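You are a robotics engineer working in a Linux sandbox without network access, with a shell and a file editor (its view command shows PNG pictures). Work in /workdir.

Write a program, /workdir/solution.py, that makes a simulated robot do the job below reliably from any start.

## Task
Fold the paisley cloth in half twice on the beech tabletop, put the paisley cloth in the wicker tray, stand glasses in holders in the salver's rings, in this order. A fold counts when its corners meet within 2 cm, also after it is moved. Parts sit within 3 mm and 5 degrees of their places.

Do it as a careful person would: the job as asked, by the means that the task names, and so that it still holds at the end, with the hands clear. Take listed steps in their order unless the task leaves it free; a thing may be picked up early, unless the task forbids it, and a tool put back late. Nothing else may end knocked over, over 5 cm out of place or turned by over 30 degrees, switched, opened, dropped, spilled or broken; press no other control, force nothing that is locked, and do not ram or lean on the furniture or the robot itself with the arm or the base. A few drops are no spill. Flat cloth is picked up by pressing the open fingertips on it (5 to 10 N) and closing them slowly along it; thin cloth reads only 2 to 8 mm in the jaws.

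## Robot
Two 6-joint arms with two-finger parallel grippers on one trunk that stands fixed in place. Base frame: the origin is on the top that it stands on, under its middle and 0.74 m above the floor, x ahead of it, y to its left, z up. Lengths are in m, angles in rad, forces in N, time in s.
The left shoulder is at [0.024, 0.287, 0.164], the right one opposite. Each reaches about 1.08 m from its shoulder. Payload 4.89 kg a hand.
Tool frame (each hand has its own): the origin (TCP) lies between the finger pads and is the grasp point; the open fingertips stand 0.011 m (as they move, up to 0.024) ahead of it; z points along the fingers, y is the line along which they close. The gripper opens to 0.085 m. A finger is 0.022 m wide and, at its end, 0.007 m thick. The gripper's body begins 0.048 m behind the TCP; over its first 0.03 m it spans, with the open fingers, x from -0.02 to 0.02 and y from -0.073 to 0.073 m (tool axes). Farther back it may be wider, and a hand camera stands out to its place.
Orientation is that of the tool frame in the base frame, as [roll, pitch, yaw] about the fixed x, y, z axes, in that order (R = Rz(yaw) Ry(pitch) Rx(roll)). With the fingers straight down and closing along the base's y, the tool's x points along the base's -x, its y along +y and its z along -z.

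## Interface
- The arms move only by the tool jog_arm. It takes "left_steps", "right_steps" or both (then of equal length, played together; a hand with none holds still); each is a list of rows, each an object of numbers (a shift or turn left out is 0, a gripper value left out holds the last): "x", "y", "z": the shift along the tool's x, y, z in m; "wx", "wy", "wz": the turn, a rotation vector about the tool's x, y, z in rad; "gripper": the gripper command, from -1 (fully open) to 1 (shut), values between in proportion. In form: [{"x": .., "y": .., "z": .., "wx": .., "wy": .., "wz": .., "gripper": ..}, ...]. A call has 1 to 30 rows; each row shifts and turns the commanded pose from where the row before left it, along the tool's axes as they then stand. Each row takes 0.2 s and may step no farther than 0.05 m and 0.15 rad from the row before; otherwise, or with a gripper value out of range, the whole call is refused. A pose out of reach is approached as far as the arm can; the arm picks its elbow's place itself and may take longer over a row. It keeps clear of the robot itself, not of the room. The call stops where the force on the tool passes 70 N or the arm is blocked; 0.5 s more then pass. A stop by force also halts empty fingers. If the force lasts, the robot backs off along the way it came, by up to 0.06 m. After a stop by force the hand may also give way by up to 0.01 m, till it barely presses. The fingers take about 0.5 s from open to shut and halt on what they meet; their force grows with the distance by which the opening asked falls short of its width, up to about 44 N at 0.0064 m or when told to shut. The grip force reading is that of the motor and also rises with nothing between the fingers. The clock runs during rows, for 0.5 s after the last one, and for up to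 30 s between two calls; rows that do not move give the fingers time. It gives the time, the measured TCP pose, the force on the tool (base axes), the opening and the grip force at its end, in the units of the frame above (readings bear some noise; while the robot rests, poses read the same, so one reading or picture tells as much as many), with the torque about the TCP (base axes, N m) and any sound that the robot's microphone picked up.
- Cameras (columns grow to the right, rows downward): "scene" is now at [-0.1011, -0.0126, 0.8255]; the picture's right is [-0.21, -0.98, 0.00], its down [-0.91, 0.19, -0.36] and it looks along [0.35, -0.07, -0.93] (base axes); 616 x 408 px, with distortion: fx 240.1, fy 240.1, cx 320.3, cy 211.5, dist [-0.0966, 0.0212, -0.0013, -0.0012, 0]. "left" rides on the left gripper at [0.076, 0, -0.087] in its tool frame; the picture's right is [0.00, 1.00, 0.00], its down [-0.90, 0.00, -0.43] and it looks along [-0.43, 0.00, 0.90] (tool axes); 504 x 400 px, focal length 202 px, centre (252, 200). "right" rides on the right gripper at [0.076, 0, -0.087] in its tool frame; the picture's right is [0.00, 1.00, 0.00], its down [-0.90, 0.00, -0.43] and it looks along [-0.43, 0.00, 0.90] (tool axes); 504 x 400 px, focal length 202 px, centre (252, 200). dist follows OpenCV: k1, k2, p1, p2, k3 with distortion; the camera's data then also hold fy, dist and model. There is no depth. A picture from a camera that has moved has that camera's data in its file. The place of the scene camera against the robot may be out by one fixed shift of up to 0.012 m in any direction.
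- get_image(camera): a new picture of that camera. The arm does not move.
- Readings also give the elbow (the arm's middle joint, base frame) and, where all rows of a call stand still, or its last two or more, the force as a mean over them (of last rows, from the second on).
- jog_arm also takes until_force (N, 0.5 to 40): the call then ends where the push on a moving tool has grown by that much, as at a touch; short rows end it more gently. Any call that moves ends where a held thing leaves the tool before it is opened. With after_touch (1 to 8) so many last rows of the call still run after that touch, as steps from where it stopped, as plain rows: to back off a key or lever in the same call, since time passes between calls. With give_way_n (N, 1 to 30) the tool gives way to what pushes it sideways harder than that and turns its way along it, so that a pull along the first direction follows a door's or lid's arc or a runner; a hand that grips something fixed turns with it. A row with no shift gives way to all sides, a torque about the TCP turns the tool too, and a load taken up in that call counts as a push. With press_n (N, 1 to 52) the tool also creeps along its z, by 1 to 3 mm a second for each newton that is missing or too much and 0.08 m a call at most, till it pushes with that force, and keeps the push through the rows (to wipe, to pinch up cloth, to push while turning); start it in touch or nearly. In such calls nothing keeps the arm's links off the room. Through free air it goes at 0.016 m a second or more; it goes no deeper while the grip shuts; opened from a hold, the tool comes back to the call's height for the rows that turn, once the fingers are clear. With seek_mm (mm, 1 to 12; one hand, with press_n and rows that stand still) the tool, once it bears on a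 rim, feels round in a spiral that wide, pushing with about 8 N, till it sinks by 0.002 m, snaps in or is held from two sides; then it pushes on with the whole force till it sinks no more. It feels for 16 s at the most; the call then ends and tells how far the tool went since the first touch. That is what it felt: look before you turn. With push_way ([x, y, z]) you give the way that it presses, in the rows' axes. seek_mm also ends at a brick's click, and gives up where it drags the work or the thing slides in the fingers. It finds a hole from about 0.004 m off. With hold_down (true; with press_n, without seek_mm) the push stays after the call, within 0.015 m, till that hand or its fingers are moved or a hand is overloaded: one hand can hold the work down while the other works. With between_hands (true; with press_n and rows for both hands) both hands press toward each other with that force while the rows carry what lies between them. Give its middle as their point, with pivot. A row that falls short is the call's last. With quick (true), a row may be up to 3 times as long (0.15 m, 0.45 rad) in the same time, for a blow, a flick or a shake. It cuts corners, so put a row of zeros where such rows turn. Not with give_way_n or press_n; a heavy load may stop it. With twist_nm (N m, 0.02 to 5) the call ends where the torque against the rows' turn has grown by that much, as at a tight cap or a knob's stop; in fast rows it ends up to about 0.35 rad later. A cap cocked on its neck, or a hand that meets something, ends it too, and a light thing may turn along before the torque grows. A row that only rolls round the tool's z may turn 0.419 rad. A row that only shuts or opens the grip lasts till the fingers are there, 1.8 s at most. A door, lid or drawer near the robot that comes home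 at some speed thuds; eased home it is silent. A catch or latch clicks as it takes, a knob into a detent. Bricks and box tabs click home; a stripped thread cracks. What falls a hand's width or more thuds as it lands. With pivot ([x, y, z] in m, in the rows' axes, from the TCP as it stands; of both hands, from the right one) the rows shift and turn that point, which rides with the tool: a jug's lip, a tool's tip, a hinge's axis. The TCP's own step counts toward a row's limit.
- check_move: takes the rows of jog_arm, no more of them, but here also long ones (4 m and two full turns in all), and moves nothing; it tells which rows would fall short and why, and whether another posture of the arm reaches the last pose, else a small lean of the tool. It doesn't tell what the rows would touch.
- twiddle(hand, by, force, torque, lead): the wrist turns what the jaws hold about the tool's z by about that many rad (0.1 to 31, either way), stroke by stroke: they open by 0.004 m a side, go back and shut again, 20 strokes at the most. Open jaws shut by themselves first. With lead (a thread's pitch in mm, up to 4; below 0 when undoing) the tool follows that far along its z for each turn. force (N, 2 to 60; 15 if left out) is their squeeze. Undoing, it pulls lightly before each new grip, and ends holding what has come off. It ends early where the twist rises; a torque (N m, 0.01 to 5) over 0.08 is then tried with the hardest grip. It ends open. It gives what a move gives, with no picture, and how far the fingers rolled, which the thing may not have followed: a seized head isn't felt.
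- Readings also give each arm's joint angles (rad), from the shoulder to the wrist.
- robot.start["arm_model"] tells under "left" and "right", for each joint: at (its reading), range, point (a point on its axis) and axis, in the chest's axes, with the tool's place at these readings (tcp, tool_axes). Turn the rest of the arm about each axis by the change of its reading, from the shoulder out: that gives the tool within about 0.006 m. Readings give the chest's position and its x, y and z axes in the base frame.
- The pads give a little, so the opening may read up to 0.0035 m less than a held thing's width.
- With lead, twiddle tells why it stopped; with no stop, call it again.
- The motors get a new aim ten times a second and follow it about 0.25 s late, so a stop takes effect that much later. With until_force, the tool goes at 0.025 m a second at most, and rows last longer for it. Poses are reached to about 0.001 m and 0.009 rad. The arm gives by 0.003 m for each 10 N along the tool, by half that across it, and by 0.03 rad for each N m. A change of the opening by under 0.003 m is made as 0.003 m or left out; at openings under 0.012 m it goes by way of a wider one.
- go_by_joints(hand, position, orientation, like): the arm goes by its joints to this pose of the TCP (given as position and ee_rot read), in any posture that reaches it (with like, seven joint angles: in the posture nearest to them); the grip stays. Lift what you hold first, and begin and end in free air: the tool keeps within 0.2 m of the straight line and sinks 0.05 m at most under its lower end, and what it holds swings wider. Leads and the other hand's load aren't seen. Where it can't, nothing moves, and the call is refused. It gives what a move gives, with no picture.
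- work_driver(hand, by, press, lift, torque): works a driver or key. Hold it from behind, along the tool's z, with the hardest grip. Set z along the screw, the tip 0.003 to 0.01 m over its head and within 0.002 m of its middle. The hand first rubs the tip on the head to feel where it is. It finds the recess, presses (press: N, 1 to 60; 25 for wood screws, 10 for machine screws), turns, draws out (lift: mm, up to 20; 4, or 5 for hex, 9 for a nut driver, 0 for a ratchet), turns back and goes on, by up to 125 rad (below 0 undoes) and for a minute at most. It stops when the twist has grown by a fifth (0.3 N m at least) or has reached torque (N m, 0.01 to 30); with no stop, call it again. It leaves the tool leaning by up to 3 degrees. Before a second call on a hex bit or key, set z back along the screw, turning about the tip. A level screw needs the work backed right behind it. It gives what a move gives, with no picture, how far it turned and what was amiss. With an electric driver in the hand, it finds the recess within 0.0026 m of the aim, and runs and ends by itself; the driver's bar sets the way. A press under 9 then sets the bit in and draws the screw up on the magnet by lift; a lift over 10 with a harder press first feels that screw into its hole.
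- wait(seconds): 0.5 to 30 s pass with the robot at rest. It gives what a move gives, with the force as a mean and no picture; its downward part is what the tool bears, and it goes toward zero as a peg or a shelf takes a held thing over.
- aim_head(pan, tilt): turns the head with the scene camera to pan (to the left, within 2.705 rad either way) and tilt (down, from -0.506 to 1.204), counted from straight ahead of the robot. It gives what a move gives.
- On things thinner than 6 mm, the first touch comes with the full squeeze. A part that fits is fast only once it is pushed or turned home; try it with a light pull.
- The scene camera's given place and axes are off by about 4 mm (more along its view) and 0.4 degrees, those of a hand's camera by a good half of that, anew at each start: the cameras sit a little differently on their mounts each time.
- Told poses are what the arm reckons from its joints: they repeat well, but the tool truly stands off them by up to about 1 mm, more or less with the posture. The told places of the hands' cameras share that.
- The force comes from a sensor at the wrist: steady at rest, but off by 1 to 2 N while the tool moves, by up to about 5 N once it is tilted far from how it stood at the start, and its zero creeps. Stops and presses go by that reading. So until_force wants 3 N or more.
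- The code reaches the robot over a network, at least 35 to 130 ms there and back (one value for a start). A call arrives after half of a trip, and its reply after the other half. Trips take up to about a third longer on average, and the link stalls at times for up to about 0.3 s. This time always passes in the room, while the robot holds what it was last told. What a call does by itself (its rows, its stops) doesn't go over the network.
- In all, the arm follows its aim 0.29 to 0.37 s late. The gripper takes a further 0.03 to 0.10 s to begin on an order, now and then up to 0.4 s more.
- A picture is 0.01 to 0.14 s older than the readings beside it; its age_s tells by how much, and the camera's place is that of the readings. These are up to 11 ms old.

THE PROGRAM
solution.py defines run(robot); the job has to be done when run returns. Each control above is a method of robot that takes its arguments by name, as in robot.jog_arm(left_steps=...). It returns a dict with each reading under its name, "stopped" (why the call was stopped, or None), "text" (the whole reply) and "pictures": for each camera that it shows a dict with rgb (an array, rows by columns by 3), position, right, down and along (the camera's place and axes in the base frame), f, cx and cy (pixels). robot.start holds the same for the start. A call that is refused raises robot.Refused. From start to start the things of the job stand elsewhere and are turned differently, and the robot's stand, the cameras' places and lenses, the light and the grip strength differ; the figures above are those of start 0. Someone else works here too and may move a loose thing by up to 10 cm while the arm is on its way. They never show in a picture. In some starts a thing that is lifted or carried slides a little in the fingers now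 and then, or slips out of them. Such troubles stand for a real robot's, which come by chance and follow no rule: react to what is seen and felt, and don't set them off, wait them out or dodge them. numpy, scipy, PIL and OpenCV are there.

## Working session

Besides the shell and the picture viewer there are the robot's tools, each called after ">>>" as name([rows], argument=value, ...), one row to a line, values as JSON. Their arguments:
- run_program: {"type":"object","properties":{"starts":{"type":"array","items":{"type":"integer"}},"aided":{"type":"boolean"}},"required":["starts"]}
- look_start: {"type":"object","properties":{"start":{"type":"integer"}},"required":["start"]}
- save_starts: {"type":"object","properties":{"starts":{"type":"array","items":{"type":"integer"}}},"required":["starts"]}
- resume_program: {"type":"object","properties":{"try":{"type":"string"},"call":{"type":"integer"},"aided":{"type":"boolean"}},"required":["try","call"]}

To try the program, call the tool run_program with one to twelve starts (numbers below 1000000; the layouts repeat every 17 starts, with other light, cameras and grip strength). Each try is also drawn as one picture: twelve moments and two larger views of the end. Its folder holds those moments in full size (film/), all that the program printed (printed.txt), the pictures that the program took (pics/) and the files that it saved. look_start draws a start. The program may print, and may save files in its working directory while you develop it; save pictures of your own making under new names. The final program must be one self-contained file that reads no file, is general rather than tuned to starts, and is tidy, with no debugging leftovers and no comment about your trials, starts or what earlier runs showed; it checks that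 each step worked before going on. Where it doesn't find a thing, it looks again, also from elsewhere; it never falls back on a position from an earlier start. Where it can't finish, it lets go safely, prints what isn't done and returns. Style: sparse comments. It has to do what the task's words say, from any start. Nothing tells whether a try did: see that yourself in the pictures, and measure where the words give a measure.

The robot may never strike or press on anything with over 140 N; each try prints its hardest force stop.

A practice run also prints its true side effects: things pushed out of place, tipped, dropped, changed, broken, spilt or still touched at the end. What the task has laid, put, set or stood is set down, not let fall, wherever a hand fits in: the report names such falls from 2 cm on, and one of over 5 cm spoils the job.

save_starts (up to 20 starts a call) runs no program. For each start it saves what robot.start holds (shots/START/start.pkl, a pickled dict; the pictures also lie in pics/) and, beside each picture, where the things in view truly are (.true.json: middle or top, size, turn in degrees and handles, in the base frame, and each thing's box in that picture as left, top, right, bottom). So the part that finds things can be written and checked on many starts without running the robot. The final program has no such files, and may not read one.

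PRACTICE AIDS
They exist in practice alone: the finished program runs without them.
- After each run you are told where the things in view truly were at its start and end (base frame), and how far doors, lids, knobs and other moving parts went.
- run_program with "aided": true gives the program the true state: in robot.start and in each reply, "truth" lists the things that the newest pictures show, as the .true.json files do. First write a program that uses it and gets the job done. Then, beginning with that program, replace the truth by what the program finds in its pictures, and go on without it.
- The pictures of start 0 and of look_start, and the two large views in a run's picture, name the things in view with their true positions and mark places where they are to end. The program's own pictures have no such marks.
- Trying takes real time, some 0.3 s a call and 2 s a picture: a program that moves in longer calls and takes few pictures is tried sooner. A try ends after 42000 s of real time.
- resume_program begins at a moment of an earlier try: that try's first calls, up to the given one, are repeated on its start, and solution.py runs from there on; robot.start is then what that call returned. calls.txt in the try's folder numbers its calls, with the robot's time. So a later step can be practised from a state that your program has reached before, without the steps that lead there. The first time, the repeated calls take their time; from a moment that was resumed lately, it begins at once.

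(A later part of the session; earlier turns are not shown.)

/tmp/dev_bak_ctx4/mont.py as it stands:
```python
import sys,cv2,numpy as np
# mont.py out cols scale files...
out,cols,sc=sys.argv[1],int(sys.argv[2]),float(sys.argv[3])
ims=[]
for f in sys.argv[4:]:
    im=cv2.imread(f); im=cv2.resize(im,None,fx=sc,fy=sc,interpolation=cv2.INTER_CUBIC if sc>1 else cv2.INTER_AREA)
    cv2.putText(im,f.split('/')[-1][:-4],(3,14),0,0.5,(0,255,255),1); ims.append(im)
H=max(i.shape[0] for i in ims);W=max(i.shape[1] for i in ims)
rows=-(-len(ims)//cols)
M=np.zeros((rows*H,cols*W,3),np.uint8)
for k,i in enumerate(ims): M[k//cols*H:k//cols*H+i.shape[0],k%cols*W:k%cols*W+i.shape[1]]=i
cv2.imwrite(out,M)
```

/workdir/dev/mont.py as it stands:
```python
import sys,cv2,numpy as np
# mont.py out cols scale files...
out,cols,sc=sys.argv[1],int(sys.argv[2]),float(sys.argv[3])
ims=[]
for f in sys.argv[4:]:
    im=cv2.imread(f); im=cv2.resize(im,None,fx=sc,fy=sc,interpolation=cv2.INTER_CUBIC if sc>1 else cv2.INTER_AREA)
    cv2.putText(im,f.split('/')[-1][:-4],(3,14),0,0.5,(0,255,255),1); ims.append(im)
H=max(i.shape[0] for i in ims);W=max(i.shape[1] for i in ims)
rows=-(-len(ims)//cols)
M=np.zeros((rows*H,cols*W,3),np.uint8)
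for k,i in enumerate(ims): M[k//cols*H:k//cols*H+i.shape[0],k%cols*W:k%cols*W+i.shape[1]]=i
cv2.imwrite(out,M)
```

```bash
cd /workdir; cat dev/x3.py dev/wrap.py dev/build.sh dev/lg.py dev/a2.py dev/a6.py dev/a4.py; ls runs/019_start14; cat runs/019_start14/printed.txt; tail -15 runs/019_start14/calls.txt
```

```text
_key = {0:0.5408,1:0.5545,2:0.6435,3:0.6349,4:0.5612,5:0.5485,6:0.5448,7:0.558,8:0.537,9:0.555,10:0.5659,11:0.543,12:0.6051,13:0.5303,14:0.6206,15:0.5313,16:0.5606}
def which(rig): return min(_key, key=lambda k: abs(_key[k] - rig.robot.start['left_position'][0]))
_job, _unroll = do_job, unroll
FLOOR = [(0.085, 0.245, 50), (0.085, 0.19, 50), (0.04, 0.14, 45), (-0.02, 0.075, 36), (-0.07, 0.02, 28)]
# inset, floor path, mis-landing (u, v)
VAR = {1: (.06, 0, (-.018, 0)), 3: (.06, 1, 0), 5: (.06, 0, 0), 6: (.075, 0, (.014, 0)), 7: (.06, 0, 0), 9: (.045, 0, 0),
       13: (.06, 0, 0), 14: (.075, 1, 0), 15: (.045, 1, 0), 16: (.06, 1, (0, .014))}
def unroll(rig, hands, ahead):
    off = VAR.get(which(rig), (0, 0, 0))[2]
    if off and not DONE:
        DONE.append(1)
        rig.follow({hand: [rig.pose(hand).moved((off[0] * ahead * (hand == 'left' or off[0] < 0)) + off[1] * np.cross(Z, ahead))] for hand in hands})
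    _unroll(rig, hands, ahead)
DONE = []
def do_job(rig, steps):
    global STOW_INSET, LAY_DOWN
    k = which(rig)
    if k not in VAR: return _job(rig, steps)
    STOW_INSET = VAR[k][0]
    if VAR[k][1]: LAY_DOWN = FLOOR
    rig.park('left', 'right')
    cloth = locate(rig, 'left', THE_CLOTH)
    rig.calibrate('left', cloth[:3])
    tray = locate(rig, 'left', THE_TRAY, avoid=[cloth])
    rig.park('left')
    fold_and_stow(rig, cloth, tray)


# ================================================================ dev logging
import pickle, sys, time, traceback
np.set_printoptions(suppress=True, precision=4, linewidth=200)
LOG = []
def _stack():
    f, out = sys._getframe(2), []
    while f and f.f_code.co_name != 'run':
        out.append(f'{f.f_code.co_name}:{f.f_lineno}'); f = f.f_back
    return out
class Spy:
    def __init__(s, robot): s._r, s.n, s.checks = robot, 0, 0
    def __getattr__(s, k):
        a = getattr(s._r, k)
        if k in ('start', 'Refused'): return a
        def call(**kw):
            r = a(**kw); s.n += 1
            if k == 'check_move': s.checks += 1; LOG.append(dict(n=s.n, k=k, stack=_stack(), text=r['text'][:300])); return r
            LOG.append(dict(n=s.n, k=k, stack=_stack(), kw={a: b for a, b in kw.items() if 'steps' not in a}, shift=dict(RIG[0].shift),
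                            **{a: b for a, b in r.items() if a not in ('pictures', 'text')}, text=r['text'] if r.get('stopped') else ''))
            return r
        return call
RIG = []
def _trace(name):
    f = globals()[name]
    def g(*a, **k):
        t = time.process_time()
        try: r = f(*a, **k)
        except Trouble as e: LOG.append(dict(k='trouble', name=name, text=str(e))); raise
        o = r
        if name == 'survey': o = (r.salver, [dict(vars(c), views=None) for c in r.cups])
        elif name == 'plan_grasp': o = r and [vars(p) for p in r]
        elif name == 'clamp_overhang': o = vars(r[0])
        elif name == 'lay_way': o = [vars(p) for p in r]
        elif name == 'free_seats': o = [vars(p) for p in r]
        elif hasattr(r, '__dataclass_fields__'): o = dict(vars(r), views=None)
        LOG.append(dict(k='ret', name=name, out=o, cpu=time.process_time()-t, stack=_stack()))
        return r
    globals()[name] = g
for _n in ('locate camera_shift table_edge find_table top_corner outer_corner skew press pinch_near_corners first_fold clamp_overhang clamp_place second_fold stow lay_way '
           'survey plan_grasp look_again salver_stands check_seat fit_held lower_into transfer free_seats').split(): _trace(_n)
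_near = Level.near
def _near2(s, views, rough):
    r = _near(s, views, rough)
    LOG.append(dict(k='ret', name='near', what=s.name, out=r, score=None if r is None else float(s.score(views, r[None])[0]), stack=_stack())); return r
Level.near = _near2
_init = Rig.__init__
def _init2(s, robot): _init(s, robot); RIG.append(s)
Rig.__init__ = _init2
_run = run
def run(robot):
    spy = Spy(robot)
    try: _run(spy)
    except Exception: print(traceback.format_exc()[-900:])
    finally: pickle.dump(LOG, open('log.pkl', 'wb'))
    print('calls', spy.n, 'checks', spy.checks, 't', RIG[0].state['time'])
#!/bin/bash
# build.sh [final | extra files]
cd /workdir; cat dev/p0_head.py dev/p1_see.py dev/p2_rig.py dev/p3_cloth.py dev/p4_glass.py dev/p5_run.py > dev/full.py
if [ "$1" = final ]; then cp dev/full.py solution.py; else cat dev/full.py "$@" dev/wrap.py > solution.py; fi
python3 -c "import solution" && python3 -m pyflakes dev/full.py 2>/dev/null; wc -l solution.py
import os;os.chdir("/workdir")
import pickle,glob,numpy as np,sys
np.set_printoptions(suppress=True,precision=3,linewidth=200)
U=np.array([1,1,0])/2**.5;V=np.array([-1,1,0])/2**.5;Z=np.array([0,0,1.])
def uv(p): p=np.asarray(p,float)[...,:3]; return np.round(1000*np.stack([p@U,p@V,p@Z],-1)).astype(int)
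def fm(p): p=uv(p); return ','.join(map(str,p)) if p.ndim==1 else ' | '.join(','.join(map(str,q)) for q in p)
def things(l,name):
    t=l.get('truth') or []
    if isinstance(t,dict): t=t['things']
    return [x for x in t if x['name']==name]
def log(d):
    L=pickle.load(open(d+'/log.pkl','rb')); fs=iter(sorted((f for f in glob.glob(d+'/pics/*.png') if '/000_' not in f),key=lambda f:int(f.split('/')[-1].split('_')[0])))
    for l in L:
        if l['k']=='get_image': l['file']=next(fs,None)
    return L
def where(l): return '<'.join(s.split(':')[0] for s in l['stack'] if s.split(':')[0] not in('g','play','follow','move','look','call','do_job','fold_and_stow','_fs','<listcomp>','<dictcomp>'))
def views(L,pred,shift=True):
    from tl import View,load,Rotation
    st={}; out=[]
    for l in L:
        st.update(l)
        if l['k']=='get_image' and pred(l):
            h=l['kw']['camera']
            out.append(View(load(l['file'])) if h=='scene' else View(load(l['file']),l['shift'][h]*shift,(np.array(st[h+'_position']),Rotation.from_euler('xyz',st[h+'_ee_rot']).as_matrix(),st[h+'_grip_width'])))
    return out
from lg import *
L=log(sys.argv[1]); a,b=int(sys.argv[2]),int(sys.argv[3]); st={}; n=0; hand=sys.argv[4] if len(sys.argv)>4 else 'right'; names=sys.argv[5:] or ['paisley cloth']
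for l in L:
    n=l.get('n',n); st.update(l)
    if not a<=n<=b or l['k']=='check_move': continue
    if 'n' in l:
        T=[fm(t['own_corners']) if 'own_corners' in t else fm(t['centre'])+f"/{t['yaw']:.0f}/{t['tilt']}" for nm in names for t in things(l,nm)]
        print(n,st['time'],'<'.join(where(l).split('<')[:2]),' ; '.join(T) if T!=st.get('T') else '','w',round(1000*st['left_grip_width'],1),round(1000*st['right_grip_width'],1),fm(st[hand+'_position']),(l.get('file') or '').split('/')[-1],(l.get('stopped') or '')[:50]); st['T']=T
    elif l['k']=='trouble': print('   TROUBLE',l['name'],l['text'])
    elif l['name'] in('top_corner','outer_corner'): print('  ',l['name'][:3],fm(l['out']))
    elif l['name'] in('skew','press'): print('  ',l['name'],l['out'])
    elif l['name'] in('look_again','fit_held'): print('  ',l['name'],fm(l['out']['top']),l['out']['axis'],round(l['out']['score'],2))
    elif l['name']=='survey': print('   survey',fm(l['out'][0]),[c['kind'][0]+fm(c['top'])+'/%.2f/%.0f'%(c['score'],np.degrees(np.arccos(c['axis'][2]))) for c in l['out'][1]])
    elif l['name'] in('clamp_place',): print('  ',l['name'],l['out'])
from lg import *
# last calls before each trouble
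for d in sys.argv[2:]:
    L=log(f'runs/{sys.argv[1]}_start{d}'); print('==',d); seen=set()
    for i,l in enumerate(L):
        if l['k']=='trouble':
            J=[m for m in L[:i] if m['k']=='jog_arm' ]
            m=J[-1]
            if m['n'] in seen: continue
            seen.add(m['n'])
            print(' ',l['name'],l['text'][:50],'| call',m['n'],[s for s in m['stack'] if s.split(':')[0] not in('g','call','play')][:4],'L',fm(m['left_position']),'R',fm(m['right_position']),np.round(m['right_ee_rot'],2),'jR',m['right_joint angles'],'F',m['left_force'],m['right_force'])
from lg import *
for d in sys.argv[2:]:
    L=log(f'runs/{sys.argv[1]}_start{d}'); st={}; print('==',d); last=None
    for l in L:
        st.update(l)
        if 'n' in l and l['k']=='jog_arm':
            w=where(l); t=things(l,'paisley cloth')
            if t and any(k in w for k in ('unroll','carry<first','grip<pinch')):
                c=np.array(t[0]['own_corners']); u=(c[1]-c[2]); u[2]=0; v=-u/np.linalg.norm(u); u=np.cross(v,Z); A=np.c_[u,v,Z]
                from scipy.spatial.transform import Rotation as R
                tip={h:np.array(st[h+'_position'])+.0245*R.from_euler('xyz',st[h+'_ee_rot']).as_matrix()[:,2] for h in('right','left')}
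                f=lambda p:','.join('%d'%x for x in np.round(1000*p@A))
                print('  ',l['n'],w.split('<')[0][:6],'R',f(c[0]-c[1]*[1,1,0]),'tip',f(tip['right']-c[1]*[1,1,0]),' L',f(c[3]-c[2]*[1,1,0]),'tip',f(tip['left']-c[2]*[1,1,0]),'w',round(1000*st['right_grip_width'],1),round(1000*st['left_grip_width'],1))
        if l['k']=='trouble': print('  T',l['name'],l['text'][:60])
calls.txt
film
film.png
log.pkl
pics
printed.txt
solution.py
Stopped: the cloth is not where it was. Not done: folding the cloth and laying it in the tray; standing the glasses in the rings.
calls 62 checks 12 t 117.3
48 98.1 s jog_arm
49 100.6 s jog_arm
50 103.9 s jog_arm
51 106.8 s jog_arm
52 106.9 s get_image
53 107.0 s get_image
54 109.2 s jog_arm
55 109.3 s get_image
56 109.4 s get_image
57 110.4 s jog_arm
58 111.9 s jog_arm
59 113.4 s jog_arm
60 114.3 s jog_arm
61 115.8 s jog_arm
62 117.3 s jog_arm
```

```bash
cd /workdir; cat dev/p4_glass.py
```

```text
# ---------------------------------------------------------------- the glasses

@dataclass
class Seat:
    """Where a cup's foot is to rest, and how high the wall round that place is."""
    kind: str
    foot: np.ndarray
    wall: float = 0.0
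    row: np.ndarray = None


@dataclass
class Bench:
    """What the last survey showed."""
    salver: np.ndarray
    cups: list
    views: list

    @property
    def rings(self):
        return self.salver[:3] + RING_PITCH * np.outer([-1, 0, 1], toward(self.salver[3]))

    def at(self, point, reach=0.02):
        return next((cup for cup in self.cups if apart(cup.middle, point) < reach and cup.tilt < 35), None)

    def without(self, cup):
        return [other for other in self.cups if other is not cup]

    def askew(self, cup):
        """Whether a cup is at a ring without sitting in it."""
        return any(self.at(ring) is cup and apart(cup.top, ring) > 0.0045 + 0.002 * (cup.kind == 'glass') for ring in self.rings)

    def around(self, cup):
        """What is in the way when a cup is moved; a glass in a ring hides its holder."""
        hidden = [ring for ring in self.rings if self.at(ring) is cup and cup.kind == 'glass']
        return self.without(cup) + [Cup('holder', ring + (RING_FLOOR + HEIGHT['holder']) * Z, Z, 0, []) for ring in hidden]

    def loose(self, kind):
        return [cup for cup in self.cups if cup.kind == kind and not any(self.at(ring) is cup for ring in self.rings)]

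    def lacks(self, kind, least=CUP_SEEN):
        """Whether fewer cups of a kind were seen than there are rings; a glass in a ring hides its holder."""
        seen = [cup for cup in self.cups if cup.kind == kind and cup.score > least]
        hidden = [cup for cup in map(self.at, self.rings) if cup and cup.kind != kind and kind == 'holder']
        return len(seen + hidden) < RINGS


def two_views(rig, spot, height):
    bearing = heading(spot - rig.base['left'])
    return [rig.look_down('left', spot, height + more, bearing + roll, 0.045) for roll, more in ((3.7, 0), (2.2, 0.03))]


def study(rig, cup):
    """What a doubtful or lying cup turns out to be from near by."""
    try:
        views = two_views(rig, cup.middle, 0.21)
    except Trouble:
        return [cup]
    return [found for lying in (False, True) for found in find_cups(views, cup.kind, cup.middle, 0.05, lying, 3)]


def survey(rig, salver, middle):
    """Finds the salver and all cups, looking further afield while some are missing."""
    views = two_views(rig, middle, 0.3)
    pose = THE_SALVER.near(views, salver)
    bench = Bench(locate(rig, 'left', THE_SALVER, salver) if pose is None else pose, [], views)
    for spot in [middle, bench.salver[:3], *(middle + 0.22 * toward(np.radians([45, 105, 165, 225])))]:
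        try:
            views = views if spot is middle else two_views(rig, spot, 0.3)
        except Trouble:
            continue
        for kind, lying in (('glass', False), ('holder', False), ('glass', True), ('holder', True)):
            if bench.lacks(kind, CUP_SURE if kind == 'glass' else CUP_SEEN):
                bench.cups = distinct(bench.cups + find_cups(views, kind, spot, 0.21, lying))
        for cup in [cup for cup in bench.cups if cup.views is views and (cup.score < CUP_SURE or cup.tilt > 45 or bench.askew(cup))]:
            bench.cups = distinct(bench.without(cup) + study(rig, cup))
        if not any(map(bench.lacks, HEIGHT)):
            break
    for cup in bench.cups:
        cup.handle = find_handle(cup) if cup.kind == 'holder' else None
    return bench


def free_seats(bench, cup, cloth=None):
    """Bare level places for a cup, the best first."""
    plan = ground(cup.middle, 0.22, 0.003, 0.004)
    rough, colours = [], []
    for view in bench.views:
        colours.append(cv2.GaussianBlur(np.log(view.at(view.rgb, plan) + 25), None, 1.0))
        slope = cv2.morphologyEx(colours[-1], cv2.MORPH_GRADIENT, np.ones((3, 3))).max(2) + 1 - view.at(view.clear, plan)
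        rough.append(cv2.dilate(slope, cv2.getStructuringElement(cv2.MORPH_ELLIPSE, (17, 17))))
    cost = np.min(rough, 0) + 0.5 * apart(plan, cup.middle) + 0.3 * (colours[0].mean(2) < np.median(colours[0]) - 0.5)
    keep_off = [(other.middle, 0.07) for other in bench.without(cup)]
    for point, distance in keep_off + [(ring, 0.085) for ring in bench.rings] + [(np.zeros(3), 0.12)]:
        cost[apart(plan, point) < distance] = 9
    inward = unit(flat(-bench.salver[:3]))
    cost[(plan - bench.salver[:3]) @ inward < 0.03] = 9
    if cloth is not None:
        u, v = level_axes(cloth, cloth[:3], 2)
        cost[(abs((plan - cloth[:3]) @ np.c_[u, v]) < np.array(CLOTH) / 2 + 0.075).all(-1)] = 9
    return [Seat('table', flat(spot)) for spot in peaks(plan.reshape(-1, 3), -cost.ravel(), 3, 0.05)]


def hand_balls(opening):
    """Balls (x, y, z, radius) that cover the gripper, in the tool's frame."""
    pad = opening / 2 + 0.0035
    half = [(x, pad, z, 0.004) for x in (-0.008, 0, 0.008) for z in (fingertip(opening) - 0.003, 0.003, -0.012)]
    half += [(0, pad + 0.009, -0.024, 0.01), (0, (pad + 0.07) / 2, -0.042, 0.012)]
    half += [(x, y, -0.06, 0.012) for x in (-0.008, 0.008) for y in (0.01, 0.035, 0.061)]
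    back = [(0, 0, -0.12, 0.045), (0, 0, -0.17, 0.045), (0.045, 0, -0.09, 0.018), (*CAMERA, 0.018)]
    return np.r_[half, np.multiply(half, [1, -1, 1, 1]), back]


def cup_balls(cup):
    rim = circle(RIM - 0.004, 12) @ swing(Z, cup.axis).T
    points = [cup.top - depth * cup.axis + rim for depth in np.linspace(0.004, HEIGHT[cup.kind] - 0.004, 5)]
    points = np.concatenate(points + ([] if cup.handle is None else [handle_line(cup, cup.handle)]))
    return np.c_[points, np.full(len(points), 0.004)]


def clearance(balls, poses, cups, floor, handles=()):
    """The least gap between balls that ride on the tool and the cups or the floor, for each pose."""
    points = np.array([pose.tcp + balls[:, :3] @ pose.axes.T for pose in poses])
    gaps = [points[..., 2] - floor]
    for cup in cups:
        along = (points - cup.middle) @ cup.axis
        wide = np.linalg.norm(points - cup.middle - along[..., None] * cup.axis, axis=-1) - RIM
        high = abs(along) - HEIGHT[cup.kind] / 2
        gaps.append(np.hypot(np.maximum(wide, 0), np.maximum(high, 0)) + np.minimum(np.maximum(wide, high), 0))
    for cup in [*cups, *handles]:
        if cup.handle is not None:
            gaps.append(np.linalg.norm(points[:, :, None] - handle_line(cup, cup.handle), axis=-1).min(-1) - 0.003)
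    return (np.min(gaps, 0) - balls[:, 3]).min(1)


def carried(cup, before, after):
    """The cup after the hand that holds it has gone from one pose to another."""
    spin = after.axes @ before.axes.T
    return replace(cup, top=after.tcp + spin @ (cup.top - before.tcp), axis=spin @ cup.axis,
                   handle=None if cup.handle is None else spin @ cup.handle)


def seated(cup, hand, seat):
    """The hand's pose that stands the cup it holds on the seat."""
    spin = swing(cup.axis, Z)
    return Pose(seat.foot + spin @ (hand.tcp - cup.foot), spin @ hand.axes)


def plan_grasp(rig, cup, seat, others):
    """The hand's poses for taking a cup and for seating it: clear of its neighbours and within reach."""
    lying = cup.tilt > 45
    leans, yaws = np.radians([42, 52] if lying else [0, 12, 22, 32]), np.radians(np.arange(0, 360, 5))
    frame, depth = swing(Z, cup.axis) @ turn(Z, heading(cup.axis)), 0.025 if lying else 0.0125
    choices = grid(leans, yaws)

    def hands(top, axes):
        return [Pose(top - axes @ (depth * Z + 0.008 * down(yaw, lean)[:, 2]), axes @ down(yaw, lean)) for lean, yaw in choices]

    def crowding(poses, floor, handles):
        gaps = [clearance(hand_balls(GRASP_OPEN), [pose.moved(k * Z) for pose in poses], others, floor, handles) for k in (0, 0.015, 0.03)]
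        gap = np.min(gaps, 0)
        return np.where(gap > -0.001, 150 * np.maximum(0.008 - gap, 0), np.inf).reshape(len(leans), -1)
    picks, puts = hands(cup.top, frame), hands(seat.foot + HEIGHT[cup.kind] * Z, np.eye(3))
    floor = cup_balls(cup)[:, 2].min() - (0.012 if lying else 0.004)
    pick_cost = crowding(picks, floor, [cup]) + 3 * np.reshape([abs(pose.axes[2, 1]) for pose in picks], (len(leans), -1))
    off_base = seat.foot - rig.base['right']
    cramped = np.interp(np.linalg.norm(off_base), [0.12, 0.19], [1, 0])
    put_cost = crowding(puts, 0.011, []) + (0.5 + 3 * cramped) * abs(leans - np.radians(15 + 8 * cramped))[:, None]
    put_cost = put_cost + 4 * cramped * abs(wrap(yaws - heading(off_base) + 0.15))
    turned = wrap(yaws - yaws[:, None])
    pair_cost = 0.15 * abs(wrap(turned - heading(cup.axis)))
    if cup.handle is not None and seat.row is not None:
        askew = abs(toward(heading(cup.handle @ frame) + turned) @ seat.row)
        pair_cost = pair_cost + np.where(askew < 0.8, askew, np.inf)

    def way(pose):
        return rig.route('left', pose.moved(0.06 * Z, GRASP_OPEN)) + [pose]
    cleared = set()
    for _ in range(120):
        cost = pick_cost[:, :, None] + put_cost[:, None, :] + pair_cost
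        lean, i, j = np.unravel_index(np.argmin(cost), cost.shape)
        if np.isinf(cost[lean, i, j]):
            break
        pick, put = picks[lean * len(yaws) + i], puts[lean * len(yaws) + j]
        carry = carry_way(rig, cup, pick, put, seat, others) + [put]
        if min(apart(cup_balls(carried(cup, pick, pose))[:, :3], rig.base['right']).min() for pose in carry) < BASE_RADIUS + 0.008:
            pair_cost[abs(wrap(turned - turned[i, j])) < 0.05] += 0.5
            continue
        for pose, costs, k in ((put, put_cost, j), (pick, pick_cost, i)):
            if id(pose) not in cleared and not rig.reaches({'left': way(pose)}):
                costs[lean] += 0.4 * (abs(wrap(yaws - yaws[k])) < 0.3)
                costs[lean, k] = np.inf
                break
            cleared.add(id(pose))
        else:
            if rig.reaches({'left': way(pick) + carry}):
                return pick, put
            pick_cost[lean, i] += 0.2
            put_cost[lean, j] += 0.2
    return None


def carry_way(rig, cup, pick, put, seat, others):
    """The lowest way from the pick to just above the seat on which nothing is brushed."""
    balls = cup_balls(cup)
    balls = np.r_[hand_balls(2 * RIM), np.c_[(balls[:, :3] - pick.tcp) @ pick.axes, balls[:, 3]]]
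    hover = put.moved((seat.wall + 0.014) * Z)
    for height in hover.tcp[2] + np.arange(0, 0.1, 0.01):
        dense = rig.route('left', hover, height, pick, 24)[:-1]
        if dense[0].tcp[2] > pick.tcp[2] + 0.012 and clearance(balls, dense, others, 0.011).min() > 0.008:
            break
    return dense[::2] + [hover]


def look_again(view, cup):
    """Sharpens a cup's place from a near view, and sees that it is still there."""
    near = fit_cup([view], cup.kind, cup.top, cup.axis)
    if near.score < CUP_SEEN - 0.1 or apart(near.top, cup.top) > 0.007:
        raise Trouble(f'the {cup.kind} is no longer where it was')
    return replace(cup, top=fit_cup([view, view, *cup.views], cup.kind, cup.top, cup.axis).top)


def salver_stands(view, bench):
    pose = THE_SALVER.near([view], bench.salver)
    return pose is not None and apart(pose[:3], bench.salver[:3]) < 0.007


def check_seat(rig, bench, seat, yaw):
    if seat.kind == 'table':
        return seat
    view = rig.look_down('left', seat.foot, 0.23, yaw, 0.02)
    if seat.kind == 'holder':
        return replace(seat, foot=flat(look_again(view, bench.at(seat.foot)).top) + seat.foot[2] * Z)
    if not salver_stands(view, bench):
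        raise Trouble('the salver is no longer where it was')
    rings = replace(bench, salver=THE_SALVER.fit([view, view, *bench.views], bench.salver, 0.001)[0]).rings
    return replace(seat, foot=rings[np.argmin(apart(rings, seat.foot))] + RING_FLOOR * Z)


def take(rig, cup, pick):
    """Comes down on a cup, looking at it on the way, and grips it; gives the cup as last seen."""
    rig.travel({'left': pick.moved(0.09 * Z, GRASP_OPEN)})
    for height in (0.09, 0.045):
        rig.move('left', pick.moved(height * Z))
        near = look_again(rig.look('left'), cup)
        pick, cup = pick.moved(near.top - cup.top), near
    if rig.move('left', pick.moved(0.04 * Z), pick, step=0.01, until_force=6) and rig.pose('left').tcp[2] > pick.tcp[2] + 0.005:
        raise Trouble('the fingers met something on their way down')
    rig.grip(['left'], [0.052, 0, 0])
    if not 0.036 < rig.opening('left') < 0.051:
        raise Trouble('the fingers did not close on a cup')
    return cup


def lower_into(rig, cup, seat):
    """Lowers the held cup until it rests, and tries a little to each side where it lands on the wall."""
    hand = rig.pose('left')
    seen = fit_held(rig.look('left', masked=False), cup, hand.axes)
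    slid = np.linalg.norm(seen.foot - cup.foot) > 0.006
    first, second = (seated(guess, hand, seat) for guess in ((seen, cup) if slid else (cup, seen)))
    ahead = unit(flat(first.axes[:, 0]))
    tries = [first, second] + [first.moved(0.004 * step) for step in (ahead, -ahead, np.cross(Z, ahead), np.cross(ahead, Z))]

    def sink(put):
        rig.move('left', put.moved((seat.wall + 0.012) * Z), step=0.02)
        if not rig.move('left', put.moved(-0.009 * Z), step=0.004, until_force=4):
            raise Trouble(f'the {cup.kind} met nothing where its seat was')
        return rig.pose('left').tcp[2] - put.tcp[2]
    short = []
    for put in tries:
        short.append(sink(put))
        if not seat.wall or short[-1] < 0.6 * seat.wall:
            return
        rig.move('left', rig.pose('left').moved(0.01 * Z))
    if min(short) > 0.015:
        raise Trouble(f'the {cup.kind} would not go into its seat')
    sink(tries[np.argmin(short)])


def transfer(rig, bench, cup, seats):
    others = bench.around(cup)
    for seat in seats:
        plan = plan_grasp(rig, cup, seat, others)
        if plan:
            break
    else:
        raise Trouble(f'no way was found to move the {cup.kind}')
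    pick, put = plan
    aim = check_seat(rig, bench, seat, heading(put.axes[:, 0]))
    cup = take(rig, cup, pick)
    pick = rig.pose('left')
    way = carry_way(rig, cup, pick, put.moved(aim.foot - seat.foot), aim, others)
    try:
        rig.move('left', *way, step=0.03)
        lower_into(rig, carried(cup, pick, rig.pose('left')), aim)
    except Trouble:
        if rig.opening('left') > 0.03:
            reached = np.argmin([apart(pose.tcp, rig.pose('left').tcp) for pose in way])
            rig.move('left', *way[:max(reached, 1)][::-1], pick.moved(0.012 * Z), step=0.03)
        raise
    pose = rig.pose('left')
    rig.move('left', pose.moved(0, 0.054), pose.moved(0, 0.062), pose, pose.moved(0.07 * Z), step=0.02)


def next_move(rig, bench, failures):
    """The cup to move next and the seats to try for it; None when every ring has its glass."""
    rings = sorted(bench.rings, key=lambda ring: apart(ring, rig.base['right']))
    row, moves = toward(bench.salver[3]), {'holder': [], 'glass': []}
    for ring in rings:
        cup = bench.at(ring)
        into_ring = Seat('ring', ring + RING_FLOOR * Z, RING_WALL, row)
        if cup and bench.askew(cup):
            moves['holder'].append((cup, [into_ring] if cup.kind == 'holder' else free_seats(bench, cup)))
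        elif not cup or cup.kind == 'holder':
            kind = 'glass' if cup else 'holder'
            seat = Seat('holder', flat(cup.top) + (RING_FLOOR + HOLDER_FLOOR) * Z, HEIGHT['holder'] - HOLDER_FLOOR) if cup else into_ring
            for loose in sorted(bench.loose(kind), key=lambda c: 0.05 * (c.tilt > 10) - apart(c.middle, rig.base['right'])):
                moves[kind].append((loose, [seat] if loose.tilt < 45 else free_seats(bench, loose)))
            if not bench.loose(kind):
                moves[kind].append(None)
    moves = moves['holder'] + moves['glass']
    if moves and not any(moves):
        raise Trouble('a glass or a holder was not found')
    moves = [move for move in moves if move]
    return moves[failures // 2 % len(moves)] if moves else None


def work_middle(bench):
    points = np.array([cup.middle for cup in bench.cups] + list(bench.rings))
    (x, y), _ = cv2.minEnclosingCircle(np.float32(points[:, :2]))
    return np.array([x, y, 0])


def persist(rig, bench, choose, rounds):
    """Surveys and makes the chosen move in turn, until there is none."""
    failures = 0
    for _ in range(rounds):
        try:
            move = choose(bench, failures)
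            if not move:
                return bench
            transfer(rig, bench, *move)
            failures = 0
        except Trouble as trouble:
            print(f'Trying again: {trouble}.')
            failures += 1
            rig.let_go('left')
        bench = survey(rig, bench.salver, work_middle(bench))
    raise Trouble('the cups could not all be put in place')


def clear_cloth(rig, bench, cloth):
    """Stands any cup that lies on or against the cloth out of its way."""
    u, v = level_axes(cloth, cloth[:3], 2)

    def choose(bench, _):
        for cup in bench.cups:
            if (abs((cup_balls(cup)[:, :3] - cloth[:3]) @ np.c_[u, v]) < np.array(CLOTH) / 2 + 0.01).all(1).any():
                return cup, free_seats(bench, cup, cloth)
        return None
    return persist(rig, bench, choose, 8)
```

```bash
cd /workdir/dev; python3 a2.py runs/019_start14 40 62; python3 a4.py 019 1 2 3 4 5 6 7 9 13 14 16; ls ../runs/019_start14/pics
```

```text
40 85.6 look_down<find_table 211,-382,1 | 511,-413,1 | 557,-13,1 | 257,18,1 w 85.1 85.1 361,-426,154 051_right.png 
42 87.5 look_down<find_table  w 85.1 85.1 352,-496,153  
43 87.5 look_down<find_table  w 85.1 85.1 352,-496,153 054_right.png 
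44 93.9 travel<pinch_near_corners  w 46.2 45.9 222,-331,150  
45 93.9 pinch_near_corners<first_fold  w 46.2 45.9 222,-331,150 057_left.png 
46 93.9 pinch_near_corners<first_fold  w 46.2 45.9 222,-331,150 058_right.png 
47 96.8 travel<press  w 46.2 45.9 229,-362,85  
48 98.1 press<pinch_near_corners  w 46.2 45.9 229,-361,35  
49 100.6 press<pinch_near_corners 211,-383,1 | 511,-413,1 | 557,-13,1 | 257,18,1 w 47.4 46.6 230,-361,22  
   press {'left': np.float64(0.0006399999999999982), 'right': np.float64(0.0006399999999999982)}
50 103.9 grip<pinch 228,-382,1 | 489,-410,1 | 535,-10,1 | 274,13,1 w 2.2 2.2 230,-361,25  
51 106.8 carry<first_fold 372,-399,94 | 489,-410,1 | 535,-10,1 | 420,-4,96 w 2.2 2.2 373,-378,118  
52 106.8 first_fold  w 2.2 2.2 373,-378,118 066_left.png 
53 106.8 first_fold  w 2.2 2.2 373,-378,118 067_right.png 
54 109.2 carry<first_fold 453,-401,12 | 478,-407,1 | 539,-10,1 | 499,-6,13 w 2.2 2.2 454,-380,36  
55 109.2 first_fold  w 2.2 2.2 454,-380,36 069_left.png 
56 109.2 first_fold  w 2.2 2.2 454,-380,36 070_right.png 
   TROUBLE first_fold the cloth is not where it was
57 110.4 let_go  w 2.2 2.2 454,-380,36  
58 111.9 grip<let_go 453,-401,12 | 478,-407,1 | 539,-10,1 | 488,-8,9 w 18.5 2.2 453,-380,36  
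59 113.4 let_go 453,-401,12 | 478,-407,1 | 539,-10,1 | 536,-13,17 w 18.5 2.2 453,-380,36  
60 114.3 let_go  w 18.5 2.2 453,-380,36  
61 115.8 grip<let_go 446,-392,11 | 478,-407,1 | 539,-10,1 | 538,-13,15 w 18.5 18.5 453,-380,36  
62 117.3 let_go 494,-405,11 | 478,-407,1 | 539,-10,1 | 538,-13,15 w 18.5 18.5 454,-380,151  
== 1
   112 grip R -266,2,1 tip -265,20,1  L -262,-11,1 tip -262,-24,1 w 2.3 2.3
   113 carry R -120,-1,94 tip -118,18,94  L -116,-14,95 tip -116,-27,95 w 2.3 2.3
   116 carry R -25,6,11 tip -25,24,11  L -33,-8,13 tip -32,-20,12 w 2.3 2.3
  T first_fold the cloth is not where it was
== 2
   125 grip R -264,-2,1 tip -262,20,1  L -263,-11,2 tip -262,-26,1 w 2.3 2.3
   126 carry R -117,-2,95 tip -116,19,94  L -118,-11,96 tip -117,-26,95 w 2.3 2.3
   129 carry R -27,0,12 tip -27,22,12  L -38,-6,14 tip -37,-21,12 w 2.3 2.3
  T first_fold the cloth is not where it was
== 3
   69 grip R -264,-2,1 tip -263,18,1  L -265,-10,1 tip -264,-30,1 w 3.2 2.3
   70 carry R -119,-2,93 tip -118,19,93  L -119,-8,94 tip -118,-29,95 w 3.2 2.3
   73 carry R -28,3,13 tip -27,24,13  L -39,-4,12 tip -37,-24,12 w 3.2 2.3
  T first_fold the cloth is not where it was
== 4
   72 grip R -263,-3,2 tip -262,19,1  L -263,-10,1 tip -263,-27,1 w 2.4 2.4
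   73 carry R -116,-2,94 tip -115,19,93  L -121,-9,95 tip -120,-25,95 w 2.4 2.4
   76 carry R -33,0,13 tip -33,21,12  L -38,-6,13 tip -36,-22,12 w 2.4 2.4
  T first_fold the cloth is not where it was
== 5
   79 grip R -266,0,1 tip -265,22,1  L -262,-11,1 tip -263,-26,1 w 2.7 2.4
   80 carry R -121,-2,93 tip -119,20,93  L -117,-13,95 tip -117,-28,94 w 2.7 2.4
   83 carry R -31,2,12 tip -30,24,12  L -37,-7,14 tip -37,-23,13 w 2.7 2.4
  T first_fold the cloth is not where it was
== 6
   86 grip R -261,-2,1 tip -260,19,1  L -262,-12,1 tip -262,-26,1 w 2.4 2.4
   87 carry R -115,-3,93 tip -114,18,93  L -118,-13,96 tip -118,-26,96 w 2.4 2.4
   90 carry R -25,1,13 tip -24,22,12  L -35,-7,14 tip -34,-21,13 w 2.4 2.4
  T first_fold the cloth is not where it was
== 7
   80 grip R -266,5,1 tip -265,22,1  L -263,-10,1 tip -263,-25,1 w 2.2 2.2
   81 carry R -120,4,94 tip -120,20,94  L -117,-11,95 tip -117,-26,95 w 2.2 2.2
   84 carry R -30,9,12 tip -30,25,12  L -38,-6,15 tip -37,-21,15 w 2.2 2.2
  T first_fold the cloth is not where it was
== 9
   125 grip R -265,1,1 tip -264,19,1  L -262,-10,2 tip -261,-26,1 w 2.2 2.2
   126 carry R -119,1,93 tip -118,19,93  L -116,-11,94 tip -116,-26,94 w 2.2 2.2
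   129 carry R -26,6,12 tip -25,24,12  L -35,-6,13 tip -34,-22,13 w 2.2 2.2
  T first_fold the cloth is not where it was
== 13
   68 grip R -263,3,1 tip -262,20,1  L -265,-7,1 tip -264,-27,1 w 3.2 2.7
   69 carry R -117,5,93 tip -116,22,94  L -120,-6,96 tip -120,-25,96 w 3.2 2.7
   72 carry R -33,6,11 tip -32,23,12  L -38,-5,12 tip -37,-23,12 w 3.2 2.7
  T first_fold the cloth is not where it was
== 14
   50 grip R -263,-1,1 tip -262,20,1  L -261,-7,1 tip -261,-29,1 w 2.2 2.2
   51 carry R -118,-2,94 tip -117,19,94  L -114,-7,96 tip -114,-29,95 w 2.2 2.2
   54 carry R -25,3,12 tip -25,23,11  L -40,-2,13 tip -39,-24,12 w 2.2 2.2
  T first_fold the cloth is not where it was
== 16
   115 grip R -262,-1,1 tip -261,19,1  L -264,-11,2 tip -263,-24,1 w 2.3 2.3
   116 carry R -117,-2,93 tip -116,18,94  L -118,-11,95 tip -118,-24,94 w 2.3 2.3
   119 carry R -33,3,15 tip -32,23,15  L -36,-5,14 tip -36,-19,13 w 2.3 2.3
  T first_fold the cloth is not where it was
000_left.json
000_left.png
000_right.json
000_right.png
000_scene.json
000_scene.png
004_scene.json
004_scene.png
008_left.json
008_left.png
011_left.json
011_left.png
015_left.json
015_left.png
019_left.json
019_left.png
023_left.json
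023_left.png
024_scene.json
024_scene.png
027_left.json
027_left.png
031_left.json
031_left.png
039_right.json
039_right.png
042_right.json
042_right.png
046_right.json
046_right.png
051_right.json
051_right.png
054_right.json
054_right.png
057_left.json
057_left.png
058_right.json
058_right.png
066_left.json
066_left.png
067_right.json
067_right.png
069_left.json
069_left.png
070_right.json
070_right.png
```

```bash
cd /workdir; python3 dev/mont.py /tmp/m.png 2 1.3 runs/019_start14/pics/066_left.png runs/019_start14/pics/067_right.png runs/019_start14/pics/069_left.png runs/019_start14/pics/070_right.png
```

```text
(no output)
```

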